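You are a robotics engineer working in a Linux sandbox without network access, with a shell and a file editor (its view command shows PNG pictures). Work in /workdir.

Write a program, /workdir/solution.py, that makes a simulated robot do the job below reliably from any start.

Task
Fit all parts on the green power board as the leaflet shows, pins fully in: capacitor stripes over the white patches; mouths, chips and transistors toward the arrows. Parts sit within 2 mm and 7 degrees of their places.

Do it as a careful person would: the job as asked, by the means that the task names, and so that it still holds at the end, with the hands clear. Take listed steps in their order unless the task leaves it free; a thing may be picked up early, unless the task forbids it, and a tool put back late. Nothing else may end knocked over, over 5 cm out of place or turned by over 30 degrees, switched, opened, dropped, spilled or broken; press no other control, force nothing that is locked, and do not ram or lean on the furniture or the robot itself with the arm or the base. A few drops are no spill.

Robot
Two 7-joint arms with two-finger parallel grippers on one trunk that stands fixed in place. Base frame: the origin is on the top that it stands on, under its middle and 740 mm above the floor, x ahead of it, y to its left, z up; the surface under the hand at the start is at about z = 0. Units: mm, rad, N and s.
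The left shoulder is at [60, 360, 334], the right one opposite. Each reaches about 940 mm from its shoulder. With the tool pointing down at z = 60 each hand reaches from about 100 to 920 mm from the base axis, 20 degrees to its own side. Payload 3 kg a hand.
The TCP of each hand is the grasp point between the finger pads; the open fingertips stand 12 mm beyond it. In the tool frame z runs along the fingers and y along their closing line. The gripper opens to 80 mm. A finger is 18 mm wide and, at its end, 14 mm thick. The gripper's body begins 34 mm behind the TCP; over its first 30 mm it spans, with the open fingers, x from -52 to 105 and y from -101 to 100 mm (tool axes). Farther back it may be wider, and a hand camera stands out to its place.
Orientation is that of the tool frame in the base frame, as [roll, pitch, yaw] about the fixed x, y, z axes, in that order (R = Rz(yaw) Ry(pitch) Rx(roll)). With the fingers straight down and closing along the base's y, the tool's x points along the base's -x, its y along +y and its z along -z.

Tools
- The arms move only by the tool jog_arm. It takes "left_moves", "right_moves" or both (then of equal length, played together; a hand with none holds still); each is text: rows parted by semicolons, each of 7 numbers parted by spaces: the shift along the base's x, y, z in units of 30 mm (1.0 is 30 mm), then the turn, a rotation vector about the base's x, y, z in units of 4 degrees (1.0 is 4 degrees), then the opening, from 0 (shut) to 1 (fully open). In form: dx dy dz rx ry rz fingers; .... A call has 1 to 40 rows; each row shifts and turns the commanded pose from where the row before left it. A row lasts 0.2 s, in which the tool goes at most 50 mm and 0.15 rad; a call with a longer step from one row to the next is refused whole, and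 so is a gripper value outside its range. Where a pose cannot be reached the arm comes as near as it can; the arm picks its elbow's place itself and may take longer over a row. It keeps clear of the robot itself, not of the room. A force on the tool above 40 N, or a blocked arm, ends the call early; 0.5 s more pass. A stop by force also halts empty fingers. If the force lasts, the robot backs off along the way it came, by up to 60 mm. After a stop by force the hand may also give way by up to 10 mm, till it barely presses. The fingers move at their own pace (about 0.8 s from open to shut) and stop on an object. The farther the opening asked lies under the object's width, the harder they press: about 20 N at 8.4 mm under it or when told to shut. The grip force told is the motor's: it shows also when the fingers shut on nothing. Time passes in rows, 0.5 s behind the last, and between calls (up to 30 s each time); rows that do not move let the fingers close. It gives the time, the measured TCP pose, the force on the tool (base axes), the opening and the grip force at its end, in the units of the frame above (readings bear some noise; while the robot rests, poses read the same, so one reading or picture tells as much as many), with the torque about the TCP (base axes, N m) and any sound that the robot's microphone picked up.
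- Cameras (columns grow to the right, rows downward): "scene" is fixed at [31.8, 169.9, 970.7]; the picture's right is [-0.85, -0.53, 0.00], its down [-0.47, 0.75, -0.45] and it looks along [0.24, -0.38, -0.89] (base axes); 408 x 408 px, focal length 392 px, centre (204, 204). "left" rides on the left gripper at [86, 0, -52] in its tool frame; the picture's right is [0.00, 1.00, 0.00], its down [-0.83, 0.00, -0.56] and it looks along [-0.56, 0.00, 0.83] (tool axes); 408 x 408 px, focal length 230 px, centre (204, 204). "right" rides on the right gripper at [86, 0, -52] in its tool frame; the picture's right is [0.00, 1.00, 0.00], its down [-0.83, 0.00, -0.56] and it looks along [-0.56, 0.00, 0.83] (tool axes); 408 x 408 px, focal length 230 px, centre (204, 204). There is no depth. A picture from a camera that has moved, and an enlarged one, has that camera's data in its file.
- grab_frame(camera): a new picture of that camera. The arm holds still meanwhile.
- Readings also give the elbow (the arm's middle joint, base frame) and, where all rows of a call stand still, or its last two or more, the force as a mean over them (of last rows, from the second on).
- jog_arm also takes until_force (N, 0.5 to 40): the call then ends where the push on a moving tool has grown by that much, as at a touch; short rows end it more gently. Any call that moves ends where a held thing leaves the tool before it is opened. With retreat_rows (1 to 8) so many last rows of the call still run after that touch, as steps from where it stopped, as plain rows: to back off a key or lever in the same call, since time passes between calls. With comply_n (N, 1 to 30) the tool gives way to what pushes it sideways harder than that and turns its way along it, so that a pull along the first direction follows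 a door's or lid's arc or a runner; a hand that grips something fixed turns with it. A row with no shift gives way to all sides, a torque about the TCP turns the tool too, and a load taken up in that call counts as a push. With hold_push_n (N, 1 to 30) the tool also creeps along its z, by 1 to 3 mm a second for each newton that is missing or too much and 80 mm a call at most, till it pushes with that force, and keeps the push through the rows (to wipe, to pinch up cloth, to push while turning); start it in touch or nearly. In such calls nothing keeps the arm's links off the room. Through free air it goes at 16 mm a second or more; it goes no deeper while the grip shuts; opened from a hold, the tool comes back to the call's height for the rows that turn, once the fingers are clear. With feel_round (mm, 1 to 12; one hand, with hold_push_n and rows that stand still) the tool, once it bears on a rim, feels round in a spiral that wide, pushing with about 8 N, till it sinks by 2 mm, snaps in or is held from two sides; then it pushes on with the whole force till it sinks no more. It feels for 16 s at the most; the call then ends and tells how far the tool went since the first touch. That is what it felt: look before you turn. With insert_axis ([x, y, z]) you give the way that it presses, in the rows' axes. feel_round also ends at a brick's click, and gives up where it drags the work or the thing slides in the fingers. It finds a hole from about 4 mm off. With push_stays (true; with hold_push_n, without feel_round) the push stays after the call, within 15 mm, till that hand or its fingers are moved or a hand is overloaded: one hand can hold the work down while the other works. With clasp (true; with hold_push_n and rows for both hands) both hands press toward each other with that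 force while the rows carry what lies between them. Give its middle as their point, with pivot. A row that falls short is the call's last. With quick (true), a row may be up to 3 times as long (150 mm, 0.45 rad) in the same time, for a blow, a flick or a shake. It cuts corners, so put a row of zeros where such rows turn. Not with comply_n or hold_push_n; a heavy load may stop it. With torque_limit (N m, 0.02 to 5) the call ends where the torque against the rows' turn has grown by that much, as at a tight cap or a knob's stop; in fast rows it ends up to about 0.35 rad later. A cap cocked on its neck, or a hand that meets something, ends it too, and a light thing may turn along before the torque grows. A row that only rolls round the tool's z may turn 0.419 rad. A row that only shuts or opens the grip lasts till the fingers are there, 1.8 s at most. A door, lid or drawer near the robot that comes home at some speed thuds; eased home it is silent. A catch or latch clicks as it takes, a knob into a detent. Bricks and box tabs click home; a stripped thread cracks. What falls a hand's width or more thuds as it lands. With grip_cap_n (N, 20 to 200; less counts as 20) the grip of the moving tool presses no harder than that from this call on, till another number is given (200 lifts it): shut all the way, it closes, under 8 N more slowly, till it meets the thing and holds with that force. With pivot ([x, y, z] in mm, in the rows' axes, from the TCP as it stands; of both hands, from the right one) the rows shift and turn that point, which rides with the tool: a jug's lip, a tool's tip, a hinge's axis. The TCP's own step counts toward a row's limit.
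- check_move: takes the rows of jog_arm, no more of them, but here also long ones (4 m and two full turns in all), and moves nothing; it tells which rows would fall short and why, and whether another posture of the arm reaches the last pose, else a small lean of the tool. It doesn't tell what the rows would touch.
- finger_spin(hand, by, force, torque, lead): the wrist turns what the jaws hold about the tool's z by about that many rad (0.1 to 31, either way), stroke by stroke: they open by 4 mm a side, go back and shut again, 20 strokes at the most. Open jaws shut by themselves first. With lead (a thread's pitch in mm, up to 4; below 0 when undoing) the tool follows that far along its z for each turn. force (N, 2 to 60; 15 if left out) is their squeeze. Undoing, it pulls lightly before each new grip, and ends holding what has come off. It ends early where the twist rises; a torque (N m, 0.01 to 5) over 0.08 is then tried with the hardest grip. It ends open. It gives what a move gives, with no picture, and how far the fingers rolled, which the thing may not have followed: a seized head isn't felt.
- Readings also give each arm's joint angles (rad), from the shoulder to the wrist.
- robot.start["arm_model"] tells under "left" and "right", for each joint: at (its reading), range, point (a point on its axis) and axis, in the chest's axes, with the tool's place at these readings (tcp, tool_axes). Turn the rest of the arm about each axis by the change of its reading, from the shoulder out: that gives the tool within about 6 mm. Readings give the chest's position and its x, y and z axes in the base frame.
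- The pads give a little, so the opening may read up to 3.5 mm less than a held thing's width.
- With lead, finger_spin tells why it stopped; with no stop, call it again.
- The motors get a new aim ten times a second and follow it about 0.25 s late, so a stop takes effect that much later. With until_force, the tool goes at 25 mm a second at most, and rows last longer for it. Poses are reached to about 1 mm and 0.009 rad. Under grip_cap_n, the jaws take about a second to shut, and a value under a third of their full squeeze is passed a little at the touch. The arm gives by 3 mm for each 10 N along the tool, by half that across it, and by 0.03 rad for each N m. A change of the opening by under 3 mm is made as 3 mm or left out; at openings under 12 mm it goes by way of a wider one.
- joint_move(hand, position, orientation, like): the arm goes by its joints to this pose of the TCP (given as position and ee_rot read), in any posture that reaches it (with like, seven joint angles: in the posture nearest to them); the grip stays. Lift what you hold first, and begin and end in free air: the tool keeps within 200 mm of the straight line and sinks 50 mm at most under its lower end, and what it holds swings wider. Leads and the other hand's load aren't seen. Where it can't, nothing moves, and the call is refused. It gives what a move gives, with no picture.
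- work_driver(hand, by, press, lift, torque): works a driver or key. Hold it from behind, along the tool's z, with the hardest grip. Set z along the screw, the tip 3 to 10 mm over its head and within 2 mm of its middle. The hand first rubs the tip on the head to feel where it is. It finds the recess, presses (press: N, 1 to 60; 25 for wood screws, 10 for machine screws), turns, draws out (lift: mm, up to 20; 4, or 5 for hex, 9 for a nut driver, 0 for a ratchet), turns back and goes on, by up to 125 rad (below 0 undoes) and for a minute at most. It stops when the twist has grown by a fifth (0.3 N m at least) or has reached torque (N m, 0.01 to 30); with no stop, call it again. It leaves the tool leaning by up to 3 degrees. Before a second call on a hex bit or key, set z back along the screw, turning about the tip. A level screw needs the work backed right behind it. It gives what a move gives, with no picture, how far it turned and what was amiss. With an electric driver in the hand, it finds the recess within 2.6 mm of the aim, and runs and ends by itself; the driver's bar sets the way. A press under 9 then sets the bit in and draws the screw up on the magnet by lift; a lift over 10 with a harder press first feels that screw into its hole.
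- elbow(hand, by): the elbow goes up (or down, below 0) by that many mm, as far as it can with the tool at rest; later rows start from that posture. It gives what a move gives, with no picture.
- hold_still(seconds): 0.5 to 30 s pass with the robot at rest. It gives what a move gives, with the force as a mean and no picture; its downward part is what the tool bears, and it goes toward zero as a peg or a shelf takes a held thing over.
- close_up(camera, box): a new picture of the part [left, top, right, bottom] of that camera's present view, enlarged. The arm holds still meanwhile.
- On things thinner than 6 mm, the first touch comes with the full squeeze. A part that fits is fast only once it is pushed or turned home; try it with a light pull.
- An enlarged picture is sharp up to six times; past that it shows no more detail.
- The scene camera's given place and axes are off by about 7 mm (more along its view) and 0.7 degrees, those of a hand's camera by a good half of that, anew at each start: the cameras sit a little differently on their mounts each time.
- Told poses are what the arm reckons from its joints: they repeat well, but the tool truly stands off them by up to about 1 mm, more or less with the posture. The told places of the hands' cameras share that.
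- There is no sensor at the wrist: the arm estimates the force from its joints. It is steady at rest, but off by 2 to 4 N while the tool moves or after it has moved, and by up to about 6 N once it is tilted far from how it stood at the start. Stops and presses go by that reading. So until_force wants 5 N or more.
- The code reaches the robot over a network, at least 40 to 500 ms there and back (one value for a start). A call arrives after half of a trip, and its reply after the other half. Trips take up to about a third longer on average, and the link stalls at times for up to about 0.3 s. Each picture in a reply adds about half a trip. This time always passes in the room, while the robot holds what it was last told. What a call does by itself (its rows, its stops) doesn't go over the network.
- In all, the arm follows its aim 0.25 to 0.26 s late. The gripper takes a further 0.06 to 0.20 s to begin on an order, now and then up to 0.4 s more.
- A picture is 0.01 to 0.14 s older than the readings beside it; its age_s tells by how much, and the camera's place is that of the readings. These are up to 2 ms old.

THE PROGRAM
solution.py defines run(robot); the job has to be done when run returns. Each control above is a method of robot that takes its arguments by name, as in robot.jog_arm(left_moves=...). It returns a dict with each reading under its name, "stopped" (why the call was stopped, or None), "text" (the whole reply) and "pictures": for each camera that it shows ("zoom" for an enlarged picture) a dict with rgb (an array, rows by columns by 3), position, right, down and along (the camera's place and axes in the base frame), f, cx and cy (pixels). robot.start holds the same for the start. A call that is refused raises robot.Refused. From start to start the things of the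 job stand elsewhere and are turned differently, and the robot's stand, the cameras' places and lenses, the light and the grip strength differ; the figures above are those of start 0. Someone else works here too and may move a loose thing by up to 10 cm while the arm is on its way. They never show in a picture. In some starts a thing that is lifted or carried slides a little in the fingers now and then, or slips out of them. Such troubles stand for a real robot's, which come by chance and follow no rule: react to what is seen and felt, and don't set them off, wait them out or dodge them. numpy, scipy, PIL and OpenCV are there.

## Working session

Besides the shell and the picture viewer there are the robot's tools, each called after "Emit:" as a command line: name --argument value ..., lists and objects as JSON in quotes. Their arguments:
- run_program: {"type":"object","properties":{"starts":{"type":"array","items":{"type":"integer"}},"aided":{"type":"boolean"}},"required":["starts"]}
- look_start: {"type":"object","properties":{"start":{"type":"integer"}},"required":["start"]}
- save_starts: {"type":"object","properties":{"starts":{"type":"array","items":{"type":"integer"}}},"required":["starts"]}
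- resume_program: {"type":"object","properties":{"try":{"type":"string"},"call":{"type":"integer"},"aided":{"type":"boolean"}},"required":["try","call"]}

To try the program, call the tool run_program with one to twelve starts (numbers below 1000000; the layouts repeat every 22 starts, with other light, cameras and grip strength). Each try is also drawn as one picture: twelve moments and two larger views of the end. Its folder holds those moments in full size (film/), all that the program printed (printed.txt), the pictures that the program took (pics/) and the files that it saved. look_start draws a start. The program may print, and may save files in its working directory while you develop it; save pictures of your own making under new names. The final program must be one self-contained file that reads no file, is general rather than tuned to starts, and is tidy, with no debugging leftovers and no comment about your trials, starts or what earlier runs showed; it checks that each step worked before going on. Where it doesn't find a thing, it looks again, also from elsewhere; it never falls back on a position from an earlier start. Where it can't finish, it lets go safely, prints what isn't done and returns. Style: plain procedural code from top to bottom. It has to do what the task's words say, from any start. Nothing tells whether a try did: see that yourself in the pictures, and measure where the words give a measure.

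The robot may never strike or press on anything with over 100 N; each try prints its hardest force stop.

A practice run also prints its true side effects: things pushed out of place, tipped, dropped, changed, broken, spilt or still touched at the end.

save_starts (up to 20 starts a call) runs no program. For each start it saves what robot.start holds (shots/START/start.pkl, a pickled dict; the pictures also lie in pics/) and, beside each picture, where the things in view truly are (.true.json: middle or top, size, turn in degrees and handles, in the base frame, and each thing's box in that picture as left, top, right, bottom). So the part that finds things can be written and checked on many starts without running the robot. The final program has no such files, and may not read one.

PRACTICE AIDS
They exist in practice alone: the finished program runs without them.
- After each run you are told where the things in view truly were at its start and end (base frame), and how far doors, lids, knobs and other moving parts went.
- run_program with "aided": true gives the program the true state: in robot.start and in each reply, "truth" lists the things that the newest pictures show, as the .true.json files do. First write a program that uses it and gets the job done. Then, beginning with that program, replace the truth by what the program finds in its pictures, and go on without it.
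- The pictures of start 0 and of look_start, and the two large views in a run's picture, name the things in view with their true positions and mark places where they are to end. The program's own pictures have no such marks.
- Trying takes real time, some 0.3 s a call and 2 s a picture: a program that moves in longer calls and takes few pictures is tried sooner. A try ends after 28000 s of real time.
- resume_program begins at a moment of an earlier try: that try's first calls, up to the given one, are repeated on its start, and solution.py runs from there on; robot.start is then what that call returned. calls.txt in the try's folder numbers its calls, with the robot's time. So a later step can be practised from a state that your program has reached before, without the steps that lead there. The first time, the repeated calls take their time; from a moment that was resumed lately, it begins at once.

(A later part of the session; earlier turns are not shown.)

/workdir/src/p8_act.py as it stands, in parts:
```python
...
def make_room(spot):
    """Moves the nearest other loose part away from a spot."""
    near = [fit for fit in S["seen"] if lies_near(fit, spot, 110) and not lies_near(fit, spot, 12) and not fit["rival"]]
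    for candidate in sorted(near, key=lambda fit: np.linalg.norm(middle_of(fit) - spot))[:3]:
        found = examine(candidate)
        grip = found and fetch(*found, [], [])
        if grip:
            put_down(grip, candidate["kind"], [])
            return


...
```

Emit:
run_program --starts '[22,23,24,25,26,27,28,29,30,31,32]' --aided true

```text
start 22: the program ran to its end; ended at 11893 s after 5166 calls; force stops 1, the hardest at 40 N; side effects: none; picture: runs/025_start22/film.png
truly, at the start (base frame, mm): fuse holder middle [494.0, -488.0, 6.0], turned 4.0 degrees; yellow film capacitor middle [496.0, -360.0, 6.0], turned 97.0 degrees; yellow film capacitor middle [88.0, -196.0, 6.0], turned 30.0 degrees; blue relay middle [503.0, 39.0, 7.0], turned -52.0 degrees; green terminal middle [164.0, 80.0, 7.0], turned 70.0 degrees; orange terminal middle [222.0, -332.0, 7.0], turned 40.0 degrees; drum inductor middle [540.0, -577.0, 9.0], turned 44.0 degrees; drum inductor middle [184.0, -426.0, 9.0], turned -37.0 degrees; small capacitor middle [214.0, -791.0, 8.0], turned -111.0 degrees; small capacitor middle [183.0, -217.0, 8.0], turned 68.0 degrees; small capacitor middle [417.0, -277.0, 8.0], turned -106.0 degrees; small capacitor middle [414.0, 62.0, 8.0], turned -179.0 degrees; ring choke middle [222.0, -182.0, 17.0], turned -169.0 degrees; large transformer middle [189.0, -752.0, 18.0], turned -99.0 degrees; red control card middle [119.0, -459.0, 4.0], turned 122.0 degrees; large capacitor middle [520.0, -97.0, 12.0], turned 110.0 degrees
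truly, at the end (base frame, mm): fuse holder middle [521.0, -13.0, 6.0], turned 3.0 degrees; yellow film capacitor middle [370.0, -428.0, 30.0], turned -89.0 degrees; yellow film capacitor middle [371.0, -326.0, 30.0], turned 90.0 degrees; blue relay middle [320.0, -240.0, 30.0], turned -89.0 degrees; green terminal middle [366.0, -230.0, 30.0], turned 180.0 degrees; orange terminal middle [411.0, -196.0, 7.0], turned 102.0 degrees; drum inductor middle [-4.0, 64.0, 9.0], turned -15.0 degrees; drum inductor middle [183.0, -423.0, 9.0], turned -37.0 degrees; small capacitor middle [272.0, -307.0, 32.0], turned -93.0 degrees; small capacitor middle [273.0, -332.0, 32.0], turned -91.0 degrees; small capacitor middle [426.0, 88.0, 13.0], turned 111.0 degrees; small capacitor middle [272.0, -357.0, 32.0], turned -90.0 degrees; ring choke middle [370.0, -377.0, 34.0], turned 90.0 degrees; large transformer middle [321.0, -402.0, 35.0], turned -90.0 degrees; red control card middle [119.0, -459.0, 4.0], turned 122.0 degrees; large capacitor middle [321.0, -284.0, 38.0], turned -90.0 degrees
Not fitted: part 4 of the leaflet, a fuse holder.
Not fitted: part 5 of the leaflet, a orange terminal.
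Not fitted: part 7 of the leaflet, a drum inductor.
Not fitted: part 8 of the leaflet, a drum inductor.
Not fitted: part 9 of the leaflet, a small capacitor.
Not fitted: part 13 of the leaflet, a control card.
Not fitted: part 18 of the leaflet, a heat sink.
Not fitted: part 19 of the leaflet, a heat sink.
missing [3, 4, 6, 7, 8, 12, 17, 18] cpu 4121

start 23: the program did not end by itself; ended at 12126 s after 5922 calls; force stops 0; side effects: pressed on wallx- with the arm or base; picture: runs/025_start23/film.png
truly, at the start (base frame, mm): fuse holder middle [462.0, -142.0, 6.0], turned -82.0 degrees; yellow film capacitor middle [176.0, -71.0, 6.0], turned 144.0 degrees; yellow film capacitor middle [149.0, 61.0, 6.0], turned 151.0 degrees; blue relay middle [158.0, 225.0, 13.0], turned -58.0 degrees; green terminal middle [392.0, 117.0, 7.0], turned -167.0 degrees; orange terminal middle [435.0, -67.0, 7.0], turned 48.0 degrees; drum inductor middle [307.0, -516.0, 9.0], turned -115.0 degrees; drum inductor middle [382.0, -443.0, 9.0], turned 110.0 degrees; small capacitor middle [532.0, -347.0, 8.0], turned 125.0 degrees; small capacitor middle [561.0, 256.0, 8.0], turned 87.0 degrees; small capacitor middle [492.0, 80.0, 8.0], turned 5.0 degrees; small capacitor middle [640.0, 230.0, 8.0], turned 134.0 degrees; ring choke middle [546.0, 203.0, 17.0], turned 143.0 degrees; large transformer middle [268.0, -442.0, 19.0], turned -134.0 degrees; red control card middle [474.0, -5.0, 4.0], turned 137.0 degrees; large capacitor middle [187.0, 154.0, 12.0], turned 88.0 degrees
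truly, at the end (base frame, mm): fuse holder middle [370.0, 22.0, 28.0], turned -90.0 degrees; yellow film capacitor middle [370.0, -128.0, 30.0], turned -90.0 degrees; yellow film capacitor middle [370.0, -26.0, 30.0], turned 89.0 degrees; blue relay middle [320.0, 60.0, 30.0], turned -90.0 degrees; green terminal middle [366.0, 70.0, 30.0], turned 180.0 degrees; orange terminal middle [582.0, 231.0, 7.0], turned -100.0 degrees; drum inductor middle [272.0, -117.0, 31.0], turned 93.0 degrees; drum inductor middle [272.0, -86.0, 31.0], turned -86.0 degrees; small capacitor middle [272.0, -7.0, 32.0], turned -89.0 degrees; small capacitor middle [565.0, 280.0, 8.0], turned 83.0 degrees; small capacitor middle [272.0, 18.0, 32.0], turned -92.0 degrees; small capacitor middle [640.0, 230.0, 8.0], turned 134.0 degrees; ring choke middle [370.0, -77.0, 34.0], turned -90.0 degrees; large transformer middle [320.0, -102.0, 35.0], turned -90.0 degrees; red control card middle [434.0, 104.0, 4.0], turned -143.0 degrees; large capacitor middle [321.0, -22.0, 38.0], turned -90.0 degrees

start 24: the program ran to its end; ended at 8326 s after 4218 calls; force stops 0; side effects: none; picture: runs/025_start24/film.png
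truly, at the start (base frame, mm): fuse holder middle [341.0, -611.0, 6.0], turned -93.0 degrees; yellow film capacitor middle [145.0, -248.0, 6.0], turned -128.0 degrees; yellow film capacitor middle [180.0, -45.0, 6.0], turned -119.0 degrees; blue relay middle [95.0, -92.0, 13.0], turned -32.0 degrees; green terminal middle [488.0, -144.0, 7.0], turned -173.0 degrees; orange terminal middle [177.0, -165.0, 7.0], turned 3.0 degrees; drum inductor middle [460.0, -145.0, 9.0], turned -75.0 degrees; drum inductor middle [324.0, -309.0, 9.0], turned -174.0 degrees; small capacitor middle [236.0, -544.0, 8.0], turned 114.0 degrees; small capacitor middle [85.0, 54.0, 8.0], turned -172.0 degrees; small capacitor middle [465.0, 8.0, 8.0], turned -159.0 degrees; small capacitor middle [184.0, 275.0, 8.0], turned -12.0 degrees; ring choke middle [457.0, -64.0, 17.0], turned 161.0 degrees; large transformer middle [506.0, -210.0, 18.0], turned -90.0 degrees; red control card middle [443.0, -211.0, 4.0], turned -158.0 degrees; large capacitor middle [511.0, 232.0, 12.0], turned 111.0 degrees
truly, at the end (base frame, mm): fuse holder middle [370.0, -77.0, 28.0], turned -90.0 degrees; yellow film capacitor middle [370.0, -126.0, 30.0], turned 91.0 degrees; yellow film capacitor middle [370.0, -228.0, 30.0], turned 91.0 degrees; blue relay middle [320.0, -39.0, 30.0], turned -90.0 degrees; green terminal middle [366.0, -30.0, 30.0], turned -179.0 degrees; orange terminal middle [272.0, -252.0, 30.0], turned 0.0 degrees; drum inductor middle [272.0, -186.0, 31.0], turned 91.0 degrees; drum inductor middle [272.0, -218.0, 31.0], turned -89.0 degrees; small capacitor middle [272.0, -157.0, 32.0], turned -92.0 degrees; small capacitor middle [272.0, -82.0, 32.0], turned -89.0 degrees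; small capacitor middle [273.0, -132.0, 32.0], turned -91.0 degrees; small capacitor middle [272.0, -107.0, 32.0], turned -90.0 degrees; ring choke middle [370.0, -177.0, 34.0], turned -90.0 degrees; large transformer middle [320.0, -202.0, 35.0], turned -90.0 degrees; red control card middle [272.0, -40.0, 36.0], turned -90.0 degrees; large capacitor middle [515.0, 238.0, 12.0], turned 102.0 degrees
Not fitted: part 17 of the leaflet, a large capacitor.
Not fitted: part 18 of the leaflet, a heat sink.
Not fitted: part 19 of the leaflet, a heat sink.
missing [16, 17, 18] cpu 1698

start 25: the program ran to its end; ended at 4297 s after 2364 calls; force stops 1, the hardest at 40 N; side effects: ch board1 was pushed out of place; picture: runs/025_start25/film.png
truly, at the start (base frame, mm): yellow film capacitor middle [571.0, 31.0, 6.0], turned -41.0 degrees; blue relay middle [522.0, -69.0, 13.0], turned 20.0 degrees; orange terminal middle [405.0, -321.0, 12.0], turned 73.0 degrees; small capacitor middle [549.0, -247.0, 8.0], turned -76.0 degrees; small capacitor middle [536.0, -25.0, 8.0], turned 35.0 degrees; small capacitor middle [479.0, -118.0, 8.0], turned 38.0 degrees; small capacitor middle [465.0, -231.0, 8.0], turned 5.0 degrees; red control card middle [491.0, -486.0, 9.0], turned -111.0 degrees; large capacitor middle [450.0, -180.0, 13.0], turned -33.0 degrees; large capacitor middle [154.0, -231.0, 13.0], turned -55.0 degrees; heat sink middle [168.0, -97.0, 7.0], turned -175.0 degrees; heat sink middle [480.0, -301.0, 7.0], turned 113.0 degrees; pink parts carrier middle [361.0, -516.0, 4.0], turned -89.0 degrees; parts bin middle [650.0, 170.0, 63.0], turned -88.0 degrees; leaflet middle [669.0, -240.0, 133.0], turned -90.0 degrees; parts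 bin middle [650.0, -660.0, 63.0], turned -92.0 degrees
truly, at the end (base frame, mm): fuse holder middle [370.0, -178.0, 28.0], turned -90.0 degrees; yellow film capacitor middle [370.0, -226.0, 30.0], turned -89.0 degrees; yellow film capacitor middle [370.0, -328.0, 30.0], turned 90.0 degrees; blue relay middle [320.0, -140.0, 30.0], turned -90.0 degrees; green terminal middle [366.0, -130.0, 30.0], turned 180.0 degrees; orange terminal middle [272.0, -352.0, 30.0], turned -1.0 degrees; drum inductor middle [272.0, -318.0, 31.0], turned 90.0 degrees; drum inductor middle [272.0, -286.0, 31.0], turned 92.0 degrees; small capacitor middle [272.0, -182.0, 32.0], turned -91.0 degrees; small capacitor middle [272.0, -257.0, 32.0], turned -89.0 degrees; small capacitor middle [272.0, -207.0, 32.0], turned -88.0 degrees; small capacitor middle [272.0, -232.0, 32.0], turned -89.0 degrees; ring choke middle [370.0, -277.0, 34.0], turned 90.0 degrees; large transformer middle [320.0, -302.0, 35.0], turned -90.0 degrees; red control card middle [272.0, -140.0, 36.0], turned -90.0 degrees; large capacitor middle [443.0, -201.0, 16.0], turned -155.0 degrees
Not fitted: part 17 of the leaflet, a large capacitor.
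missing [16] cpu 1058

start 26: the program ran to its end; ended at 65 s after 29 calls; force stops 0; side effects: none; picture: runs/025_start26/film.png
truly, at the start (base frame, mm): fuse holder middle [265.0, -494.0, 15.0], turned 112.0 degrees; yellow film capacitor middle [168.0, -129.0, 6.0], turned -38.0 degrees; yellow film capacitor middle [496.0, 246.0, 6.0], turned 34.0 degrees; blue relay middle [446.0, 174.0, 17.0], turned -113.0 degrees; green terminal middle [330.0, 271.0, 7.0], turned -14.0 degrees; orange terminal middle [312.0, -306.0, 7.0], turned 179.0 degrees; drum inductor middle [445.0, -184.0, 9.0], turned -166.0 degrees; drum inductor middle [605.0, -396.0, 9.0], turned -1.0 degrees; small capacitor middle [480.0, -559.0, 8.0], turned 14.0 degrees; small capacitor middle [136.0, 227.0, 8.0], turned -82.0 degrees; small capacitor middle [404.0, -44.0, 15.0], turned 22.0 degrees; small capacitor middle [145.0, 82.0, 8.0], turned 7.0 degrees; ring choke middle [139.0, 149.0, 17.0], turned 88.0 degrees; large transformer middle [489.0, -283.0, 18.0], turned 152.0 degrees; red control card middle [320.0, -531.0, 10.0], turned -76.0 degrees; large capacitor middle [267.0, 11.0, 20.0], turned 73.0 degrees
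truly, at the end (base frame, mm): fuse holder middle [265.0, -494.0, 15.0], turned 112.0 degrees; yellow film capacitor middle [168.0, -129.0, 6.0], turned -38.0 degrees; yellow film capacitor middle [496.0, 246.0, 6.0], turned 34.0 degrees; blue relay middle [446.0, 174.0, 17.0], turned -113.0 degrees; green terminal middle [330.0, 271.0, 7.0], turned -14.0 degrees; orange terminal middle [312.0, -306.0, 7.0], turned 179.0 degrees; drum inductor middle [445.0, -184.0, 9.0], turned -166.0 degrees; drum inductor middle [605.0, -396.0, 9.0], turned -1.0 degrees; small capacitor middle [480.0, -559.0, 8.0], turned 14.0 degrees; small capacitor middle [136.0, 227.0, 8.0], turned -82.0 degrees; small capacitor middle [404.0, -44.0, 15.0], turned 22.0 degrees; small capacitor middle [145.0, 82.0, 8.0], turned 7.0 degrees; ring choke middle [139.0, 149.0, 17.0], turned 88.0 degrees; large transformer middle [489.0, -283.0, 18.0], turned 152.0 degrees; red control card middle [320.0, -531.0, 10.0], turned -76.0 degrees; large capacitor middle [267.0, 11.0, 20.0], turned 73.0 degrees
oin(rows[i:i + 40])}, **options)
  File "solution.py", line 2160, in command
    try: r=_command(name,**k); S['calls']=S.get('calls',0)+1
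           ~~~~~~~~^^^^^^^^^^
  File "solution.py", line 364, in command
    reply = getattr(S["robot"], name)(**arguments)
           ~~~~~~~~~~~~^^
Refused: 1.00125 is not a number from 0 to 1

missing [0, 1, 2, 3, 4, 5, 6, 7, 8, 9, 10, 11, 12, 13, 14, 15, 16, 17, 18] cpu 16

start 27: the program ran to its end; ended at 50 s after 24 calls; force stops 0; side effects: none; picture: runs/025_start27/film.png
truly, at the start (base frame, mm): fuse holder middle [489.0, -610.0, 6.0], turned -143.0 degrees; yellow film capacitor middle [420.0, -528.0, 6.0], turned -110.0 degrees; blue relay middle [332.0, -370.0, 13.0], turned -42.0 degrees; green terminal middle [276.0, -229.0, 16.0], turned -91.0 degrees; orange terminal middle [136.0, -925.0, 7.0], turned 158.0 degrees; drum inductor middle [287.0, -987.0, 9.0], turned -134.0 degrees; drum inductor middle [492.0, -709.0, 9.0], turned -106.0 degrees; small capacitor middle [452.0, -645.0, 8.0], turned -7.0 degrees; small capacitor middle [474.0, -572.0, 8.0], turned 121.0 degrees; small capacitor middle [344.0, -22.0, 8.0], turned 123.0 degrees; small capacitor middle [405.0, -323.0, 19.0], turned -26.0 degrees; ring choke middle [284.0, -339.0, 19.0], turned -29.0 degrees; large transformer middle [199.0, -646.0, 18.0], turned 112.0 degrees; red control card middle [431.0, -610.0, 4.0], turned -154.0 degrees; large capacitor middle [465.0, -394.0, 13.0], turned -133.0 degrees; large capacitor middle [141.0, -737.0, 13.0], turned -16.0 degrees
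truly, at the end (base frame, mm): fuse holder middle [489.0, -610.0, 6.0], turned -143.0 degrees; yellow film capacitor middle [420.0, -528.0, 6.0], turned -110.0 degrees; yellow film capacitor middle [163.0, -265.0, 6.0], turned -18.0 degrees; blue relay middle [332.0, -370.0, 13.0], turned -42.0 degrees; orange terminal middle [136.0, -925.0, 7.0], turned 158.0 degrees; drum inductor middle [287.0, -987.0, 9.0], turned -134.0 degrees; drum inductor middle [492.0, -709.0, 9.0], turned -106.0 degrees; small capacitor middle [452.0, -645.0, 8.0], turned -7.0 degrees; small capacitor middle [474.0, -572.0, 8.0], turned 121.0 degrees; small capacitor middle [344.0, -22.0, 8.0], turned 123.0 degrees; ring choke middle [284.0, -339.0, 19.0], turned -29.0 degrees; large transformer middle [199.0, -646.0, 18.0], turned 112.0 degrees; red control card middle [431.0, -610.0, 4.0], turned -154.0 degrees; large capacitor middle [141.0, -737.0, 13.0], turned -16.0 degrees; heat sink middle [129.0, -174.0, 7.0], turned 142.0 degrees; heat sink middle [155.0, -469.0, 7.0], turned -174.0 degrees
oin(rows[i:i + 40])}, **options)
  File "solution.py", line 2160, in command
    try: r=_command(name,**k); S['calls']=S.get('calls',0)+1
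           ~~~~~~~~^^^^^^^^^^
  File "solution.py", line 364, in command
    reply = getattr(S["robot"], name)(**arguments)
           ~~~~~~~~~~~~^^
Refused: 1.00125 is not a number from 0 to 1

missing [0, 1, 2, 3, 4, 5, 6, 7, 8, 9, 10, 11, 12, 13, 14, 15, 16, 17, 18] cpu 4

start 28: the program ran to its end; ended at 3584 s after 2107 calls; force stops 1, the hardest at 40 N; side effects: none; picture: runs/025_start28/film.png
truly, at the start (base frame, mm): fuse holder middle [481.0, -372.0, 6.0], turned 78.0 degrees; yellow film capacitor middle [141.0, 49.0, 6.0], turned 61.0 degrees; blue relay middle [440.0, -142.0, 13.0], turned -68.0 degrees; green terminal middle [106.0, -118.0, 7.0], turned -4.0 degrees; orange terminal middle [534.0, -386.0, 7.0], turned -96.0 degrees; drum inductor middle [511.0, -405.0, 9.0], turned 10.0 degrees; drum inductor middle [493.0, -656.0, 9.0], turned 123.0 degrees; small capacitor middle [200.0, -652.0, 8.0], turned 30.0 degrees; small capacitor middle [514.0, -199.0, 8.0], turned 77.0 degrees; small capacitor middle [425.0, -219.0, 8.0], turned 14.0 degrees; small capacitor middle [467.0, -111.0, 8.0], turned 111.0 degrees; ring choke middle [227.0, -117.0, 17.0], turned 178.0 degrees; large transformer middle [213.0, -489.0, 19.0], turned 105.0 degrees; red control card middle [425.0, -289.0, 4.0], turned 152.0 degrees; large capacitor middle [533.0, -59.0, 15.0], turned -2.0 degrees; large capacitor middle [522.0, -238.0, 13.0], turned 172.0 degrees
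truly, at the end (base frame, mm): fuse holder middle [370.0, -178.0, 28.0], turned -90.0 degrees; yellow film capacitor middle [370.0, -226.0, 30.0], turned -90.0 degrees; yellow film capacitor middle [370.0, -328.0, 30.0], turned 90.0 degrees; blue relay middle [320.0, -140.0, 30.0], turned -90.0 degrees; green terminal middle [366.0, -130.0, 30.0], turned 180.0 degrees; orange terminal middle [272.0, -352.0, 30.0], turned 0.0 degrees; drum inductor middle [272.0, -318.0, 31.0], turned -89.0 degrees; drum inductor middle [272.0, -286.0, 31.0], turned 88.0 degrees; small capacitor middle [272.0, -182.0, 32.0], turned -87.0 degrees; small capacitor middle [273.0, -207.0, 32.0], turned -89.0 degrees; small capacitor middle [272.0, -232.0, 32.0], turned -90.0 degrees; small capacitor middle [273.0, -257.0, 32.0], turned -90.0 degrees; ring choke middle [371.0, -277.0, 34.0], turned -90.0 degrees; large transformer middle [321.0, -302.0, 35.0], turned -90.0 degrees; red control card middle [272.0, -140.0, 36.0], turned -90.0 degrees; large capacitor middle [321.0, -184.0, 38.0], turned -89.0 degrees
missing [] cpu 479

start 29: the program ran to its end; ended at 10916 s after 4929 calls; force stops 1, the hardest at 40 N; side effects: none; picture: runs/025_start29/film.png
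truly, at the start (base frame, mm): fuse holder middle [484.0, -349.0, 6.0], turned 14.0 degrees; yellow film capacitor middle [437.0, -15.0, 6.0], turned 165.0 degrees; yellow film capacitor middle [488.0, -131.0, 6.0], turned 158.0 degrees; blue relay middle [97.0, 163.0, 13.0], turned 68.0 degrees; green terminal middle [91.0, 99.0, 7.0], turned -170.0 degrees; orange terminal middle [516.0, -458.0, 7.0], turned -133.0 degrees; drum inductor middle [171.0, -80.0, 9.0], turned 100.0 degrees; drum inductor middle [445.0, -530.0, 9.0], turned 114.0 degrees; small capacitor middle [238.0, -554.0, 8.0], turned -178.0 degrees; small capacitor middle [471.0, 7.0, 8.0], turned -65.0 degrees; small capacitor middle [285.0, 27.0, 8.0], turned 2.0 degrees; small capacitor middle [498.0, -47.0, 8.0], turned 134.0 degrees; ring choke middle [177.0, 86.0, 17.0], turned 83.0 degrees; red control card middle [184.0, -592.0, 4.0], turned 106.0 degrees; large capacitor middle [146.0, 228.0, 13.0], turned 88.0 degrees; large capacitor middle [444.0, -341.0, 13.0], turned -15.0 degrees
truly, at the end (base frame, mm): fuse holder middle [370.0, -77.0, 28.0], turned 90.0 degrees; yellow film capacitor middle [370.0, -227.0, 30.0], turned -90.0 degrees; yellow film capacitor middle [370.0, -126.0, 30.0], turned -89.0 degrees; blue relay middle [320.0, -39.0, 30.0], turned -90.0 degrees; green terminal middle [366.0, -14.0, 31.0], turned -180.0 degrees; orange terminal middle [534.0, -471.0, 7.0], turned -103.0 degrees; drum inductor middle [272.0, -186.0, 31.0], turned -90.0 degrees; drum inductor middle [272.0, -218.0, 31.0], turned 89.0 degrees; small capacitor middle [272.0, -131.0, 32.0], turned -90.0 degrees; small capacitor middle [272.0, -82.0, 32.0], turned -90.0 degrees; small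 capacitor middle [272.0, -107.0, 32.0], turned -90.0 degrees; small capacitor middle [273.0, -157.0, 32.0], turned -90.0 degrees; ring choke middle [370.0, -176.0, 34.0], turned -91.0 degrees; large transformer middle [320.0, -202.0, 35.0], turned -90.0 degrees; red control card middle [272.0, -40.0, 36.0], turned -90.0 degrees; large capacitor middle [320.0, -84.0, 38.0], turned -89.0 degrees
Not fitted: part 5 of the leaflet, a orange terminal.
Not fitted: part 6 of the leaflet, a green terminal.
Not fitted: part 18 of the leaflet, a heat sink.
Not fitted: part 19 of the leaflet, a heat sink.
missing [4, 5, 17, 18] cpu 2180

start 30: the program ran to its end; ended at 6012 s after 2913 calls; force stops 0; side effects: none; picture: runs/025_start30/film.png
truly, at the start (base frame, mm): fuse holder middle [442.0, -253.0, 6.0], turned 52.0 degrees; yellow film capacitor middle [210.0, -116.0, 6.0], turned -7.0 degrees; yellow film capacitor middle [447.0, -155.0, 6.0], turned 168.0 degrees; blue relay middle [354.0, 165.0, 13.0], turned -166.0 degrees; green terminal middle [176.0, 189.0, 7.0], turned 135.0 degrees; orange terminal middle [170.0, -265.0, 7.0], turned -74.0 degrees; drum inductor middle [592.0, -514.0, 9.0], turned -76.0 degrees; drum inductor middle [490.0, -229.0, 9.0], turned -133.0 degrees; small capacitor middle [486.0, -310.0, 8.0], turned -107.0 degrees; small capacitor middle [502.0, 91.0, 8.0], turned 170.0 degrees; small capacitor middle [83.0, -78.0, 8.0], turned -99.0 degrees; small capacitor middle [570.0, 16.0, 8.0], turned -148.0 degrees; ring choke middle [160.0, 19.0, 17.0], turned 121.0 degrees; large transformer middle [519.0, -372.0, 18.0], turned 75.0 degrees; large capacitor middle [226.0, -278.0, 20.0], turned -10.0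 degrees; large capacitor middle [447.0, -522.0, 24.0], turned 72.0 degrees
truly, at the end (base frame, mm): fuse holder middle [370.0, -178.0, 28.0], turned 90.0 degrees; yellow film capacitor middle [370.0, -225.0, 30.0], turned 91.0 degrees; yellow film capacitor middle [370.0, -328.0, 30.0], turned -89.0 degrees; blue relay middle [320.0, -140.0, 30.0], turned -90.0 degrees; green terminal middle [366.0, -130.0, 30.0], turned 180.0 degrees; orange terminal middle [273.0, -352.0, 30.0], turned 0.0 degrees; drum inductor middle [538.0, -220.0, 9.0], turned -91.0 degrees; drum inductor middle [272.0, -286.0, 31.0], turned 90.0 degrees; small capacitor middle [194.0, 66.0, 8.0], turned -10.0 degrees; small capacitor middle [175.0, 47.0, 8.0], turned 143.0 degrees; small capacitor middle [502.0, -162.0, 8.0], turned -94.0 degrees; small capacitor middle [570.0, 16.0, 8.0], turned -148.0 degrees; ring choke middle [370.0, -277.0, 34.0], turned -90.0 degrees; large transformer middle [320.0, -302.0, 35.0], turned -89.0 degrees; red control card middle [380.0, 162.0, 5.0], turned -167.0 degrees; large capacitor middle [320.0, -184.0, 38.0], turned -90.0 degrees
Not fitted: part 7 of the leaflet, a drum inductor.
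Not fitted: part 9 of the leaflet, a small capacitor.
Not fitted: part 10 of the leaflet, a small capacitor.
Not fitted: part 11 of the leaflet, a small capacitor.
Not fitted: part 12 of the leaflet, a small capacitor.
Not fitted: part 13 of the leaflet, a control card.
Not fitted: part 17 of the leaflet, a large capacitor.
missing [6, 8, 9, 10, 11, 12, 16] cpu 2015

start 31: the program ran to its end; ended at 5257 s after 2263 calls; force stops 2, the hardest at 40 N; side effects: pressed on wallx- with the arm or base; picture: runs/025_start31/film.png
truly, at the start (base frame, mm): fuse holder middle [314.0, -106.0, 6.0], turned -134.0 degrees; yellow film capacitor middle [440.0, 198.0, 6.0], turned 143.0 degrees; yellow film capacitor middle [507.0, 124.0, 6.0], turned 118.0 degrees; blue relay middle [142.0, 462.0, 13.0], turned -61.0 degrees; orange terminal middle [621.0, -174.0, 7.0], turned -115.0 degrees; drum inductor middle [462.0, -16.0, 9.0], turned -43.0 degrees; drum inductor middle [483.0, 153.0, 9.0], turned -92.0 degrees; small capacitor middle [339.0, -390.0, 8.0], turned 14.0 degrees; small capacitor middle [187.0, 219.0, 8.0], turned -81.0 degrees; small capacitor middle [210.0, 338.0, 8.0], turned -89.0 degrees; small capacitor middle [509.0, 495.0, 8.0], turned 141.0 degrees; ring choke middle [450.0, 84.0, 17.0], turned 5.0 degrees; large transformer middle [101.0, -77.0, 18.0], turned -120.0 degrees; red control card middle [549.0, -216.0, 4.0], turned -78.0 degrees; large capacitor middle [549.0, 321.0, 13.0], turned 125.0 degrees; large capacitor middle [535.0, 23.0, 13.0], turned -60.0 degrees
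truly, at the end (base frame, mm): yellow film capacitor middle [370.0, 74.0, 30.0], turned 89.0 degrees; yellow film capacitor middle [370.0, -28.0, 30.0], turned -90.0 degrees; blue relay middle [320.0, 160.0, 30.0], turned -90.0 degrees; orange terminal middle [621.0, -174.0, 7.0], turned -115.0 degrees; drum inductor middle [272.0, 14.0, 31.0], turned 87.0 degrees; drum inductor middle [272.0, -18.0, 31.0], turned -88.0 degrees; small capacitor middle [272.0, 118.0, 32.0], turned -90.0 degrees; small capacitor middle [272.0, 68.0, 32.0], turned -89.0 degrees; small capacitor middle [272.0, 93.0, 32.0], turned -90.0 degrees; small capacitor middle [509.0, 495.0, 8.0], turned 141.0 degrees; ring choke middle [370.0, 23.0, 34.0], turned -90.0 degrees; large transformer middle [320.0, -2.0, 35.0], turned -90.0 degrees; red control card middle [272.0, 160.0, 36.0], turned -90.0 degrees; large capacitor middle [320.0, 78.0, 38.0], turned -89.0 degrees; large capacitor middle [320.0, 116.0, 38.0], turned -91.0 degrees; heat sink middle [320.0, 39.0, 38.0], turned 0.0 degrees
Not fitted: part 5 of the leaflet, a orange terminal.
Not fitted: part 12 of the leaflet, a small capacitor.
missing [4, 11] cpu 958

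start 32: the program ran to its end; ended at 80 s after 37 calls; force stops 0; side effects: none; picture: runs/025_start32/film.png
truly, at the start (base frame, mm): fuse holder middle [412.0, -339.0, 9.0], turned 44.0 degrees; yellow film capacitor middle [156.0, -225.0, 6.0], turned -3.0 degrees; yellow film capacitor middle [436.0, -190.0, 6.0], turned -162.0 degrees; blue relay middle [381.0, -60.0, 16.0], turned -152.0 degrees; green terminal middle [122.0, -105.0, 7.0], turned 134.0 degrees; orange terminal middle [396.0, -502.0, 16.0], turned -85.0 degrees; drum inductor middle [295.0, -394.0, 12.0], turned -168.0 degrees; drum inductor middle [518.0, -502.0, 9.0], turned -42.0 degrees; small capacitor middle [453.0, -270.0, 8.0], turned 12.0 degrees; small capacitor middle [521.0, 47.0, 8.0], turned -162.0 degrees; small capacitor middle [509.0, -270.0, 8.0], turned -47.0 degrees; small capacitor middle [501.0, 14.0, 8.0], turned -87.0 degrees; ring choke middle [527.0, -135.0, 17.0], turned 163.0 degrees; large transformer middle [182.0, -409.0, 18.0], turned 90.0 degrees; large capacitor middle [176.0, -188.0, 13.0], turned 41.0 degrees; large capacitor middle [187.0, -235.0, 13.0], turned -37.0 degrees
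truly, at the end (base frame, mm): fuse holder middle [412.0, -339.0, 9.0], turned 44.0 degrees; yellow film capacitor middle [156.0, -225.0, 6.0], turned -3.0 degrees; yellow film capacitor middle [436.0, -190.0, 6.0], turned -162.0 degrees; blue relay middle [381.0, -60.0, 16.0], turned -152.0 degrees; green terminal middle [122.0, -105.0, 7.0], turned 134.0 degrees; orange terminal middle [396.0, -502.0, 16.0], turned -85.0 degrees; drum inductor middle [295.0, -394.0, 12.0], turned -168.0 degrees; drum inductor middle [518.0, -502.0, 9.0], turned -42.0 degrees; small capacitor middle [453.0, -270.0, 8.0], turned 12.0 degrees; small capacitor middle [521.0, 47.0, 8.0], turned -162.0 degrees; small capacitor middle [509.0, -270.0, 8.0], turned -47.0 degrees; small capacitor middle [501.0, 14.0, 8.0], turned -87.0 degrees; ring choke middle [527.0, -135.0, 17.0], turned 163.0 degrees; large transformer middle [182.0, -409.0, 18.0], turned 90.0 degrees; red control card middle [80.0, -498.0, 4.0], turned 78.0 degrees; large capacitor middle [176.0, -188.0, 13.0], turned 41.0 degrees
oin(rows[i:i + 40])}, **options)
  File "solution.py", line 2160, in command
    try: r=_command(name,**k); S['calls']=S.get('calls',0)+1
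           ~~~~~~~~^^^^^^^^^^
  File "solution.py", line 364, in command
    reply = getattr(S["robot"], name)(**arguments)
           ~~~~~~~~~~~~^^
Refused: 1.00125 is not a number from 0 to 1

missing [0, 1, 2, 3, 4, 5, 6, 7, 8, 9, 10, 11, 12, 13, 14, 15, 16, 17, 18] cpu 20
```

```bash
cd /workdir && for s in 22 23 24 25 28 29 30 31; do echo "== $s"; grep RESULT runs/025_start$s/log.txt | awk '{ if ($5!="True" || NF>6) {$1="";$2="";$3=""; printf "%s;", $0}}' | sed 's/  */ /g; s/examine/ex/g; s/put_down/pd/g; s/inspect/in/g;s/True/T/g;s/False/FAIL/g' | cut -c1-900; echo; done
```

```text
== 22
 0 T 239s ex9 slide2 pd2; 1 T 112s ex2 pd1 travel2; 3 FAIL 366s ex24 slide2 pd2 LOST2 STOP3 travel2; 4 T 228s ex4 pd3 in2 travel2; 5 T 79s travel2; 6 FAIL 1119s ex30 slide2 pd1 travel72; 7 FAIL 1069s ex31 slide2 travel67; 8 FAIL 805s ex17 pd7; 9 T 202s ex3 in2 LOST1 STOP1 travel2; 10 T 130s ex3 pd1; 11 T 132s in2 travel5; 12 FAIL 616s ex29 survey3 travel35; 13 T 320s ex5 pd1 in3 survey2 LOST2 STOP2 travel1; 15 T 277s ex13 survey1 LOST1 STOP1 travel1; 16 T 185s ex6 survey1; 17 FAIL 524s ex19 LOST1 STOP1 travel4; 18 FAIL 402s ex20 slide1 travel6; 3 FAIL 409s ex16 slide12; 6 FAIL 1004s ex53 slide9 travel47; 7 FAIL 1071s ex45 slide4 travel64; 8 FAIL 156s ex18 slide1; 12 FAIL 935s ex32 slide3 travel50; 13 T 332s ex6 pd1 in3 survey1 LOST3 STOP3 travel6; 17 FAIL 439s ex20 travel10; 18 FAIL 406s ex21 pd1 travel15;

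== 23
 0 FAIL 345s ex4 pry1 pd2 in3 survey4 LOST1 STOP3 travel23; 1 FAIL 1291s ex16 pd14 LOST2 STOP2 travel2; 2 T 289s ex4 pd2; 4 FAIL 635s ex35 pd5 in5 LOST2 STOP2 travel31; 6 T 137s ex2 pd1; 7 FAIL 687s ex58 pd1 survey4 STOP9 travel27; 8 FAIL 861s ex16 pd14 STOP11 travel11; 9 FAIL 997s ex16 pd11 LOST2 STOP30 travel26; 10 FAIL 1420s ex18 pd12 LOST1 STOP7 travel6; 11 FAIL 1787s ex16 pd14 STOP1; 12 FAIL 440s ex22 pd1 survey4 STOP1 travel1; 13 T 120s ex2 pry1 pd1; 16 T 122s ex3; 0 T 318s ex2 pd1 in5 peck5 survey1; 4 FAIL 332s ex48; 7 T 364s ex10 pd3 in3 survey1 travel18; 8 T 215s ex2 pd1 in3 travel17; 9 T 550s ex9 pd4 in7 travel37; 10 FAIL 370s ex48;

== 24
 1 T 147s ex2 pd1 in2; 2 T 232s in2 peck2; 3 T 343s ex7 pd4 in2 LOST1 STOP1 travel6; 4 T 281s ex7 pd3 in3 travel15; 5 T 151s ex2 pd1 in2; 6 T 559s ex7 pd6 in7; 7 T 348s ex20 pd2 in3 survey1 travel24; 8 T 147s ex2 pd1 in2; 9 T 402s ex7 pd4 in5 LOST1 STOP1 travel50; 10 T 300s ex3 pd2 in5 travel36; 11 T 119s ex2 pd1; 12 T 252s ex5 pd2 in3 survey1 travel18; 15 FAIL 572s ex29 slide7 pd2 in2 survey1 travel25; 16 FAIL 491s ex18 slide13; 17 FAIL 638s ex31 slide2 pd6 in6 survey1 travel69; 18 FAIL 589s ex27 slide1 pd2 in2 survey1 LOST2 STOP2 travel35; 15 T 152s ex6 slide1; 16 FAIL 738s ex39 slide10 survey4 travel2; 17 FAIL 813s ex17 pd3 in4 travel47; 18 FAIL 661s ex16 travel2;

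== 25
 1 T 133s ex2 pd1; 2 T 112s ex2 pd1; 3 T 133s ex2 pd1 in2; 4 T 107s ex2 pd1; 5 T 101s ex2 pd1; 6 T 148s in2 travel4; 7 T 115s ex2 pd1 travel1; 10 T 110s ex2 pd1; 12 T 204s ex5 pd1; 13 T 184s ex4 pd1 travel1; 15 T 137s ex2 pd1; 16 FAIL 812s ex56 pd1 in4 survey6; 17 T 74s travel1; 16 FAIL 1299s ex88 slide1 pd2 survey16 LOST1 STOP2;

== 28
 0 FAIL 519s ex16 slide9 pd2 in4 LOST4 STOP4 travel3; 1 T 219s ex3 pd2 in2; 4 T 118s ex3 pd1; 5 T 426s ex4 pd2 in9; 6 T 227s ex3 pd1 in3 LOST1 STOP1 travel12; 7 T 124s ex2 pd1 travel1; 10 T 109s ex2 pd1; 11 T 122s in2 travel1; 12 T 140s ex3 slide2; 13 T 127s ex3 pd1; 15 T 124s ex2 LOST1 STOP1; 16 T 116s ex2 pd1; 17 T 109s ex2 pd1; 18 T 490s ex8 pd4 in6 LOST2 STOP3 travel2; 0 T 96s survey1;

== 29
 1 T 278s ex5 pd3; 2 T 169s ex2 pd1 in2; 3 FAIL 805s ex31 pd15; 4 FAIL 206s ex17 pd1; 5 T 139s ex2 pd1; 7 FAIL 1248s ex56 pd15 in2 survey4 travel24; 8 T 210s ex2 pd1 in3 travel26; 9 T 898s ex15 pd13 in7 STOP1 travel64; 10 T 435s ex9 pd4 in6 travel54; 11 T 440s ex7 pd4 in5 survey1 travel51; 12 T 127s ex2 pd1; 13 T 489s ex7 pd2 in3 survey5 travel19; 15 T 250s ex4 pd2 in3 travel20; 16 FAIL 1112s ex28 pd13 in8 survey1 travel9; 17 FAIL 698s ex31 pd5 in6 survey1 travel79; 18 FAIL 523s ex17; 4 FAIL 139s ex16; 5 FAIL 222s ex2 survey4; 7 T 403s ex15 pd2 in2 survey2; 16 T 485s ex14 pd3 in4; 17 FAIL 517s ex16; 18 FAIL 526s ex16;

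== 30
 0 T 262s ex2 pd1 in5; 1 T 97s ex2 pd1; 3 T 318s ex14 pd1 in2 survey1 LOST1 STOP1; 4 T 340s ex9 slide3 pd2 travel6; 5 T 240s ex4 pd2 in2 LOST1 STOP1 travel2; 6 FAIL 378s ex19 pd3 in3 LOST2 STOP3 travel28; 7 FAIL 108s ex16; 8 FAIL 263s ex18 pd2 in3 travel16; 9 FAIL 110s ex16; 10 FAIL 109s ex16; 11 FAIL 113s ex16; 12 FAIL 289s ex10 pd1 in2 survey4 travel18; 15 FAIL 545s ex26 pry1 pd2 survey6; 16 FAIL 213s ex8 survey4; 18 T 141s ex2 pd1; 6 FAIL 921s ex16 pd13 in9 LOST3 STOP3 travel62; 7 T 98s ex2; 8 FAIL 118s ex16; 9 FAIL 118s ex16; 10 FAIL 115s ex16; 11 FAIL 112s ex16; 12 FAIL 170s ex5 survey4; 15 T 112s survey1; 16 FAIL 243s ex15 survey4;

== 31
 0 T 363s ex5 pd3 in5; 2 T 135s ex2 pd1; 3 T 135s ex2 pd1; 4 FAIL 314s ex17 pd1 travel54; 5 T 1265s ex12 pd11 STOP15 travel240; 9 T 235s ex4 pd1 STOP1 travel3; 11 FAIL 180s ex21; 13 T 207s ex2 pd1 in2 STOP7 travel4; 15 T 936s ex11 pd10 in11; 16 T 152s ex2 pd1; 17 T 136s ex2 pd1; 4 FAIL 115s ex16; 11 FAIL 128s ex16;
```

```bash
cd /workdir && for s in 22 23 25 28 30; do echo "== $s"; ls -l --time-style=+%H:%M runs/025_start$s/cp*.pkl | awk '{sub(/.*cp/,"",$7); sub(/.pkl/,"",$7); print $7, $6}' | sort -n | awk 'NR%12==1{printf "%s@%s ",$1,$2} END{print $1"@"$2}'; done; ls runs/025_start28; ls runs/025_start28/pics | wc -l; tail -3 runs/025_start28/calls.txt | cut -c1-200; awk '{print $2}' runs/025_start28/calls.txt | sort | uniq -c | sort -rn | head -5; free -m
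```

```text
== 22
46@11:04 356@11:21 454@11:28 716@11:45 1039@12:31 1290@13:09 1612@13:41 2063@14:12 2248@14:28 2555@14:50 2900@15:10 3054@15:20 3221@15:30 3370@15:38 3582@15:55 3859@16:18 4072@16:39 4103@16:42 4255@17:01 4545@17:22 4717@17:33 4854@17:44 4937@17:48
== 23
45@11:04 610@11:41 1272@12:24 1562@12:42 1990@13:17 2429@13:51 2814@14:16 3038@14:48 3500@15:43 4093@16:38 4485@17:10 4735@17:23 5193@17:53 5304@18:02 5786@18:33 5858@18:41 5912@18:47
== 25
46@11:04 521@11:30 930@11:53 1206@12:09 1610@12:35 2036@13:00 2344@13:21
== 28
46@11:04 254@11:15 725@11:41 1311@12:16 1669@12:38 2081@13:04
== 30
45@11:05 550@11:32 894@11:52 966@11:57 990@12:00 1095@12:07 1119@12:10 1143@12:13 1167@12:16 1191@12:19 1398@12:32 2006@13:11 2415@13:40 2494@13:47 2518@13:50 2542@13:54 2566@13:57 2590@14:00 2901@14:17
calls.txt
cp100.pkl
cp1018.pkl
cp1069.pkl
cp1116.pkl
cp115.pkl
cp1168.pkl
cp1185.pkl
cp1237.pkl
cp131.pkl
cp1311.pkl
cp1330.pkl
cp1345.pkl
cp1397.pkl
cp1411.pkl
cp1433.pkl
cp147.pkl
cp1474.pkl
cp1517.pkl
cp1531.pkl
cp1584.pkl
cp1603.pkl
cp165.pkl
cp1650.pkl
cp1669.pkl
cp1719.pkl
cp1753.pkl
cp184.pkl
cp1855.pkl
cp1869.pkl
cp1921.pkl
cp1937.pkl
cp198.pkl
cp2000.pkl
cp206.pkl
cp2081.pkl
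cp228.pkl
cp242.pkl
cp254.pkl
cp275.pkl
cp289.pkl
cp304.pkl
cp333.pkl
cp358.pkl
cp404.pkl
cp46.pkl
cp462.pkl
cp510.pkl
cp558.pkl
cp581.pkl
cp631.pkl
cp725.pkl
cp78.pkl
cp815.pkl
cp869.pkl
cp887.pkl
cp899.pkl
cp995.pkl
ev.pkl
film
film.png
log.txt
pics
pics.pkl
printed.txt
solution.py
878
2079 3580.4 s close_up
2080 3581.3 s jog_arm
2081 3584.0 s joint_move
      2 988.4
      2 979.4
      2 960.4
      2 942.4
      2 925.1
               total        used        free      shared  buff/cache   available
Mem:            3984         366        3610          13         261        3617
Swap:              0           0           0
```

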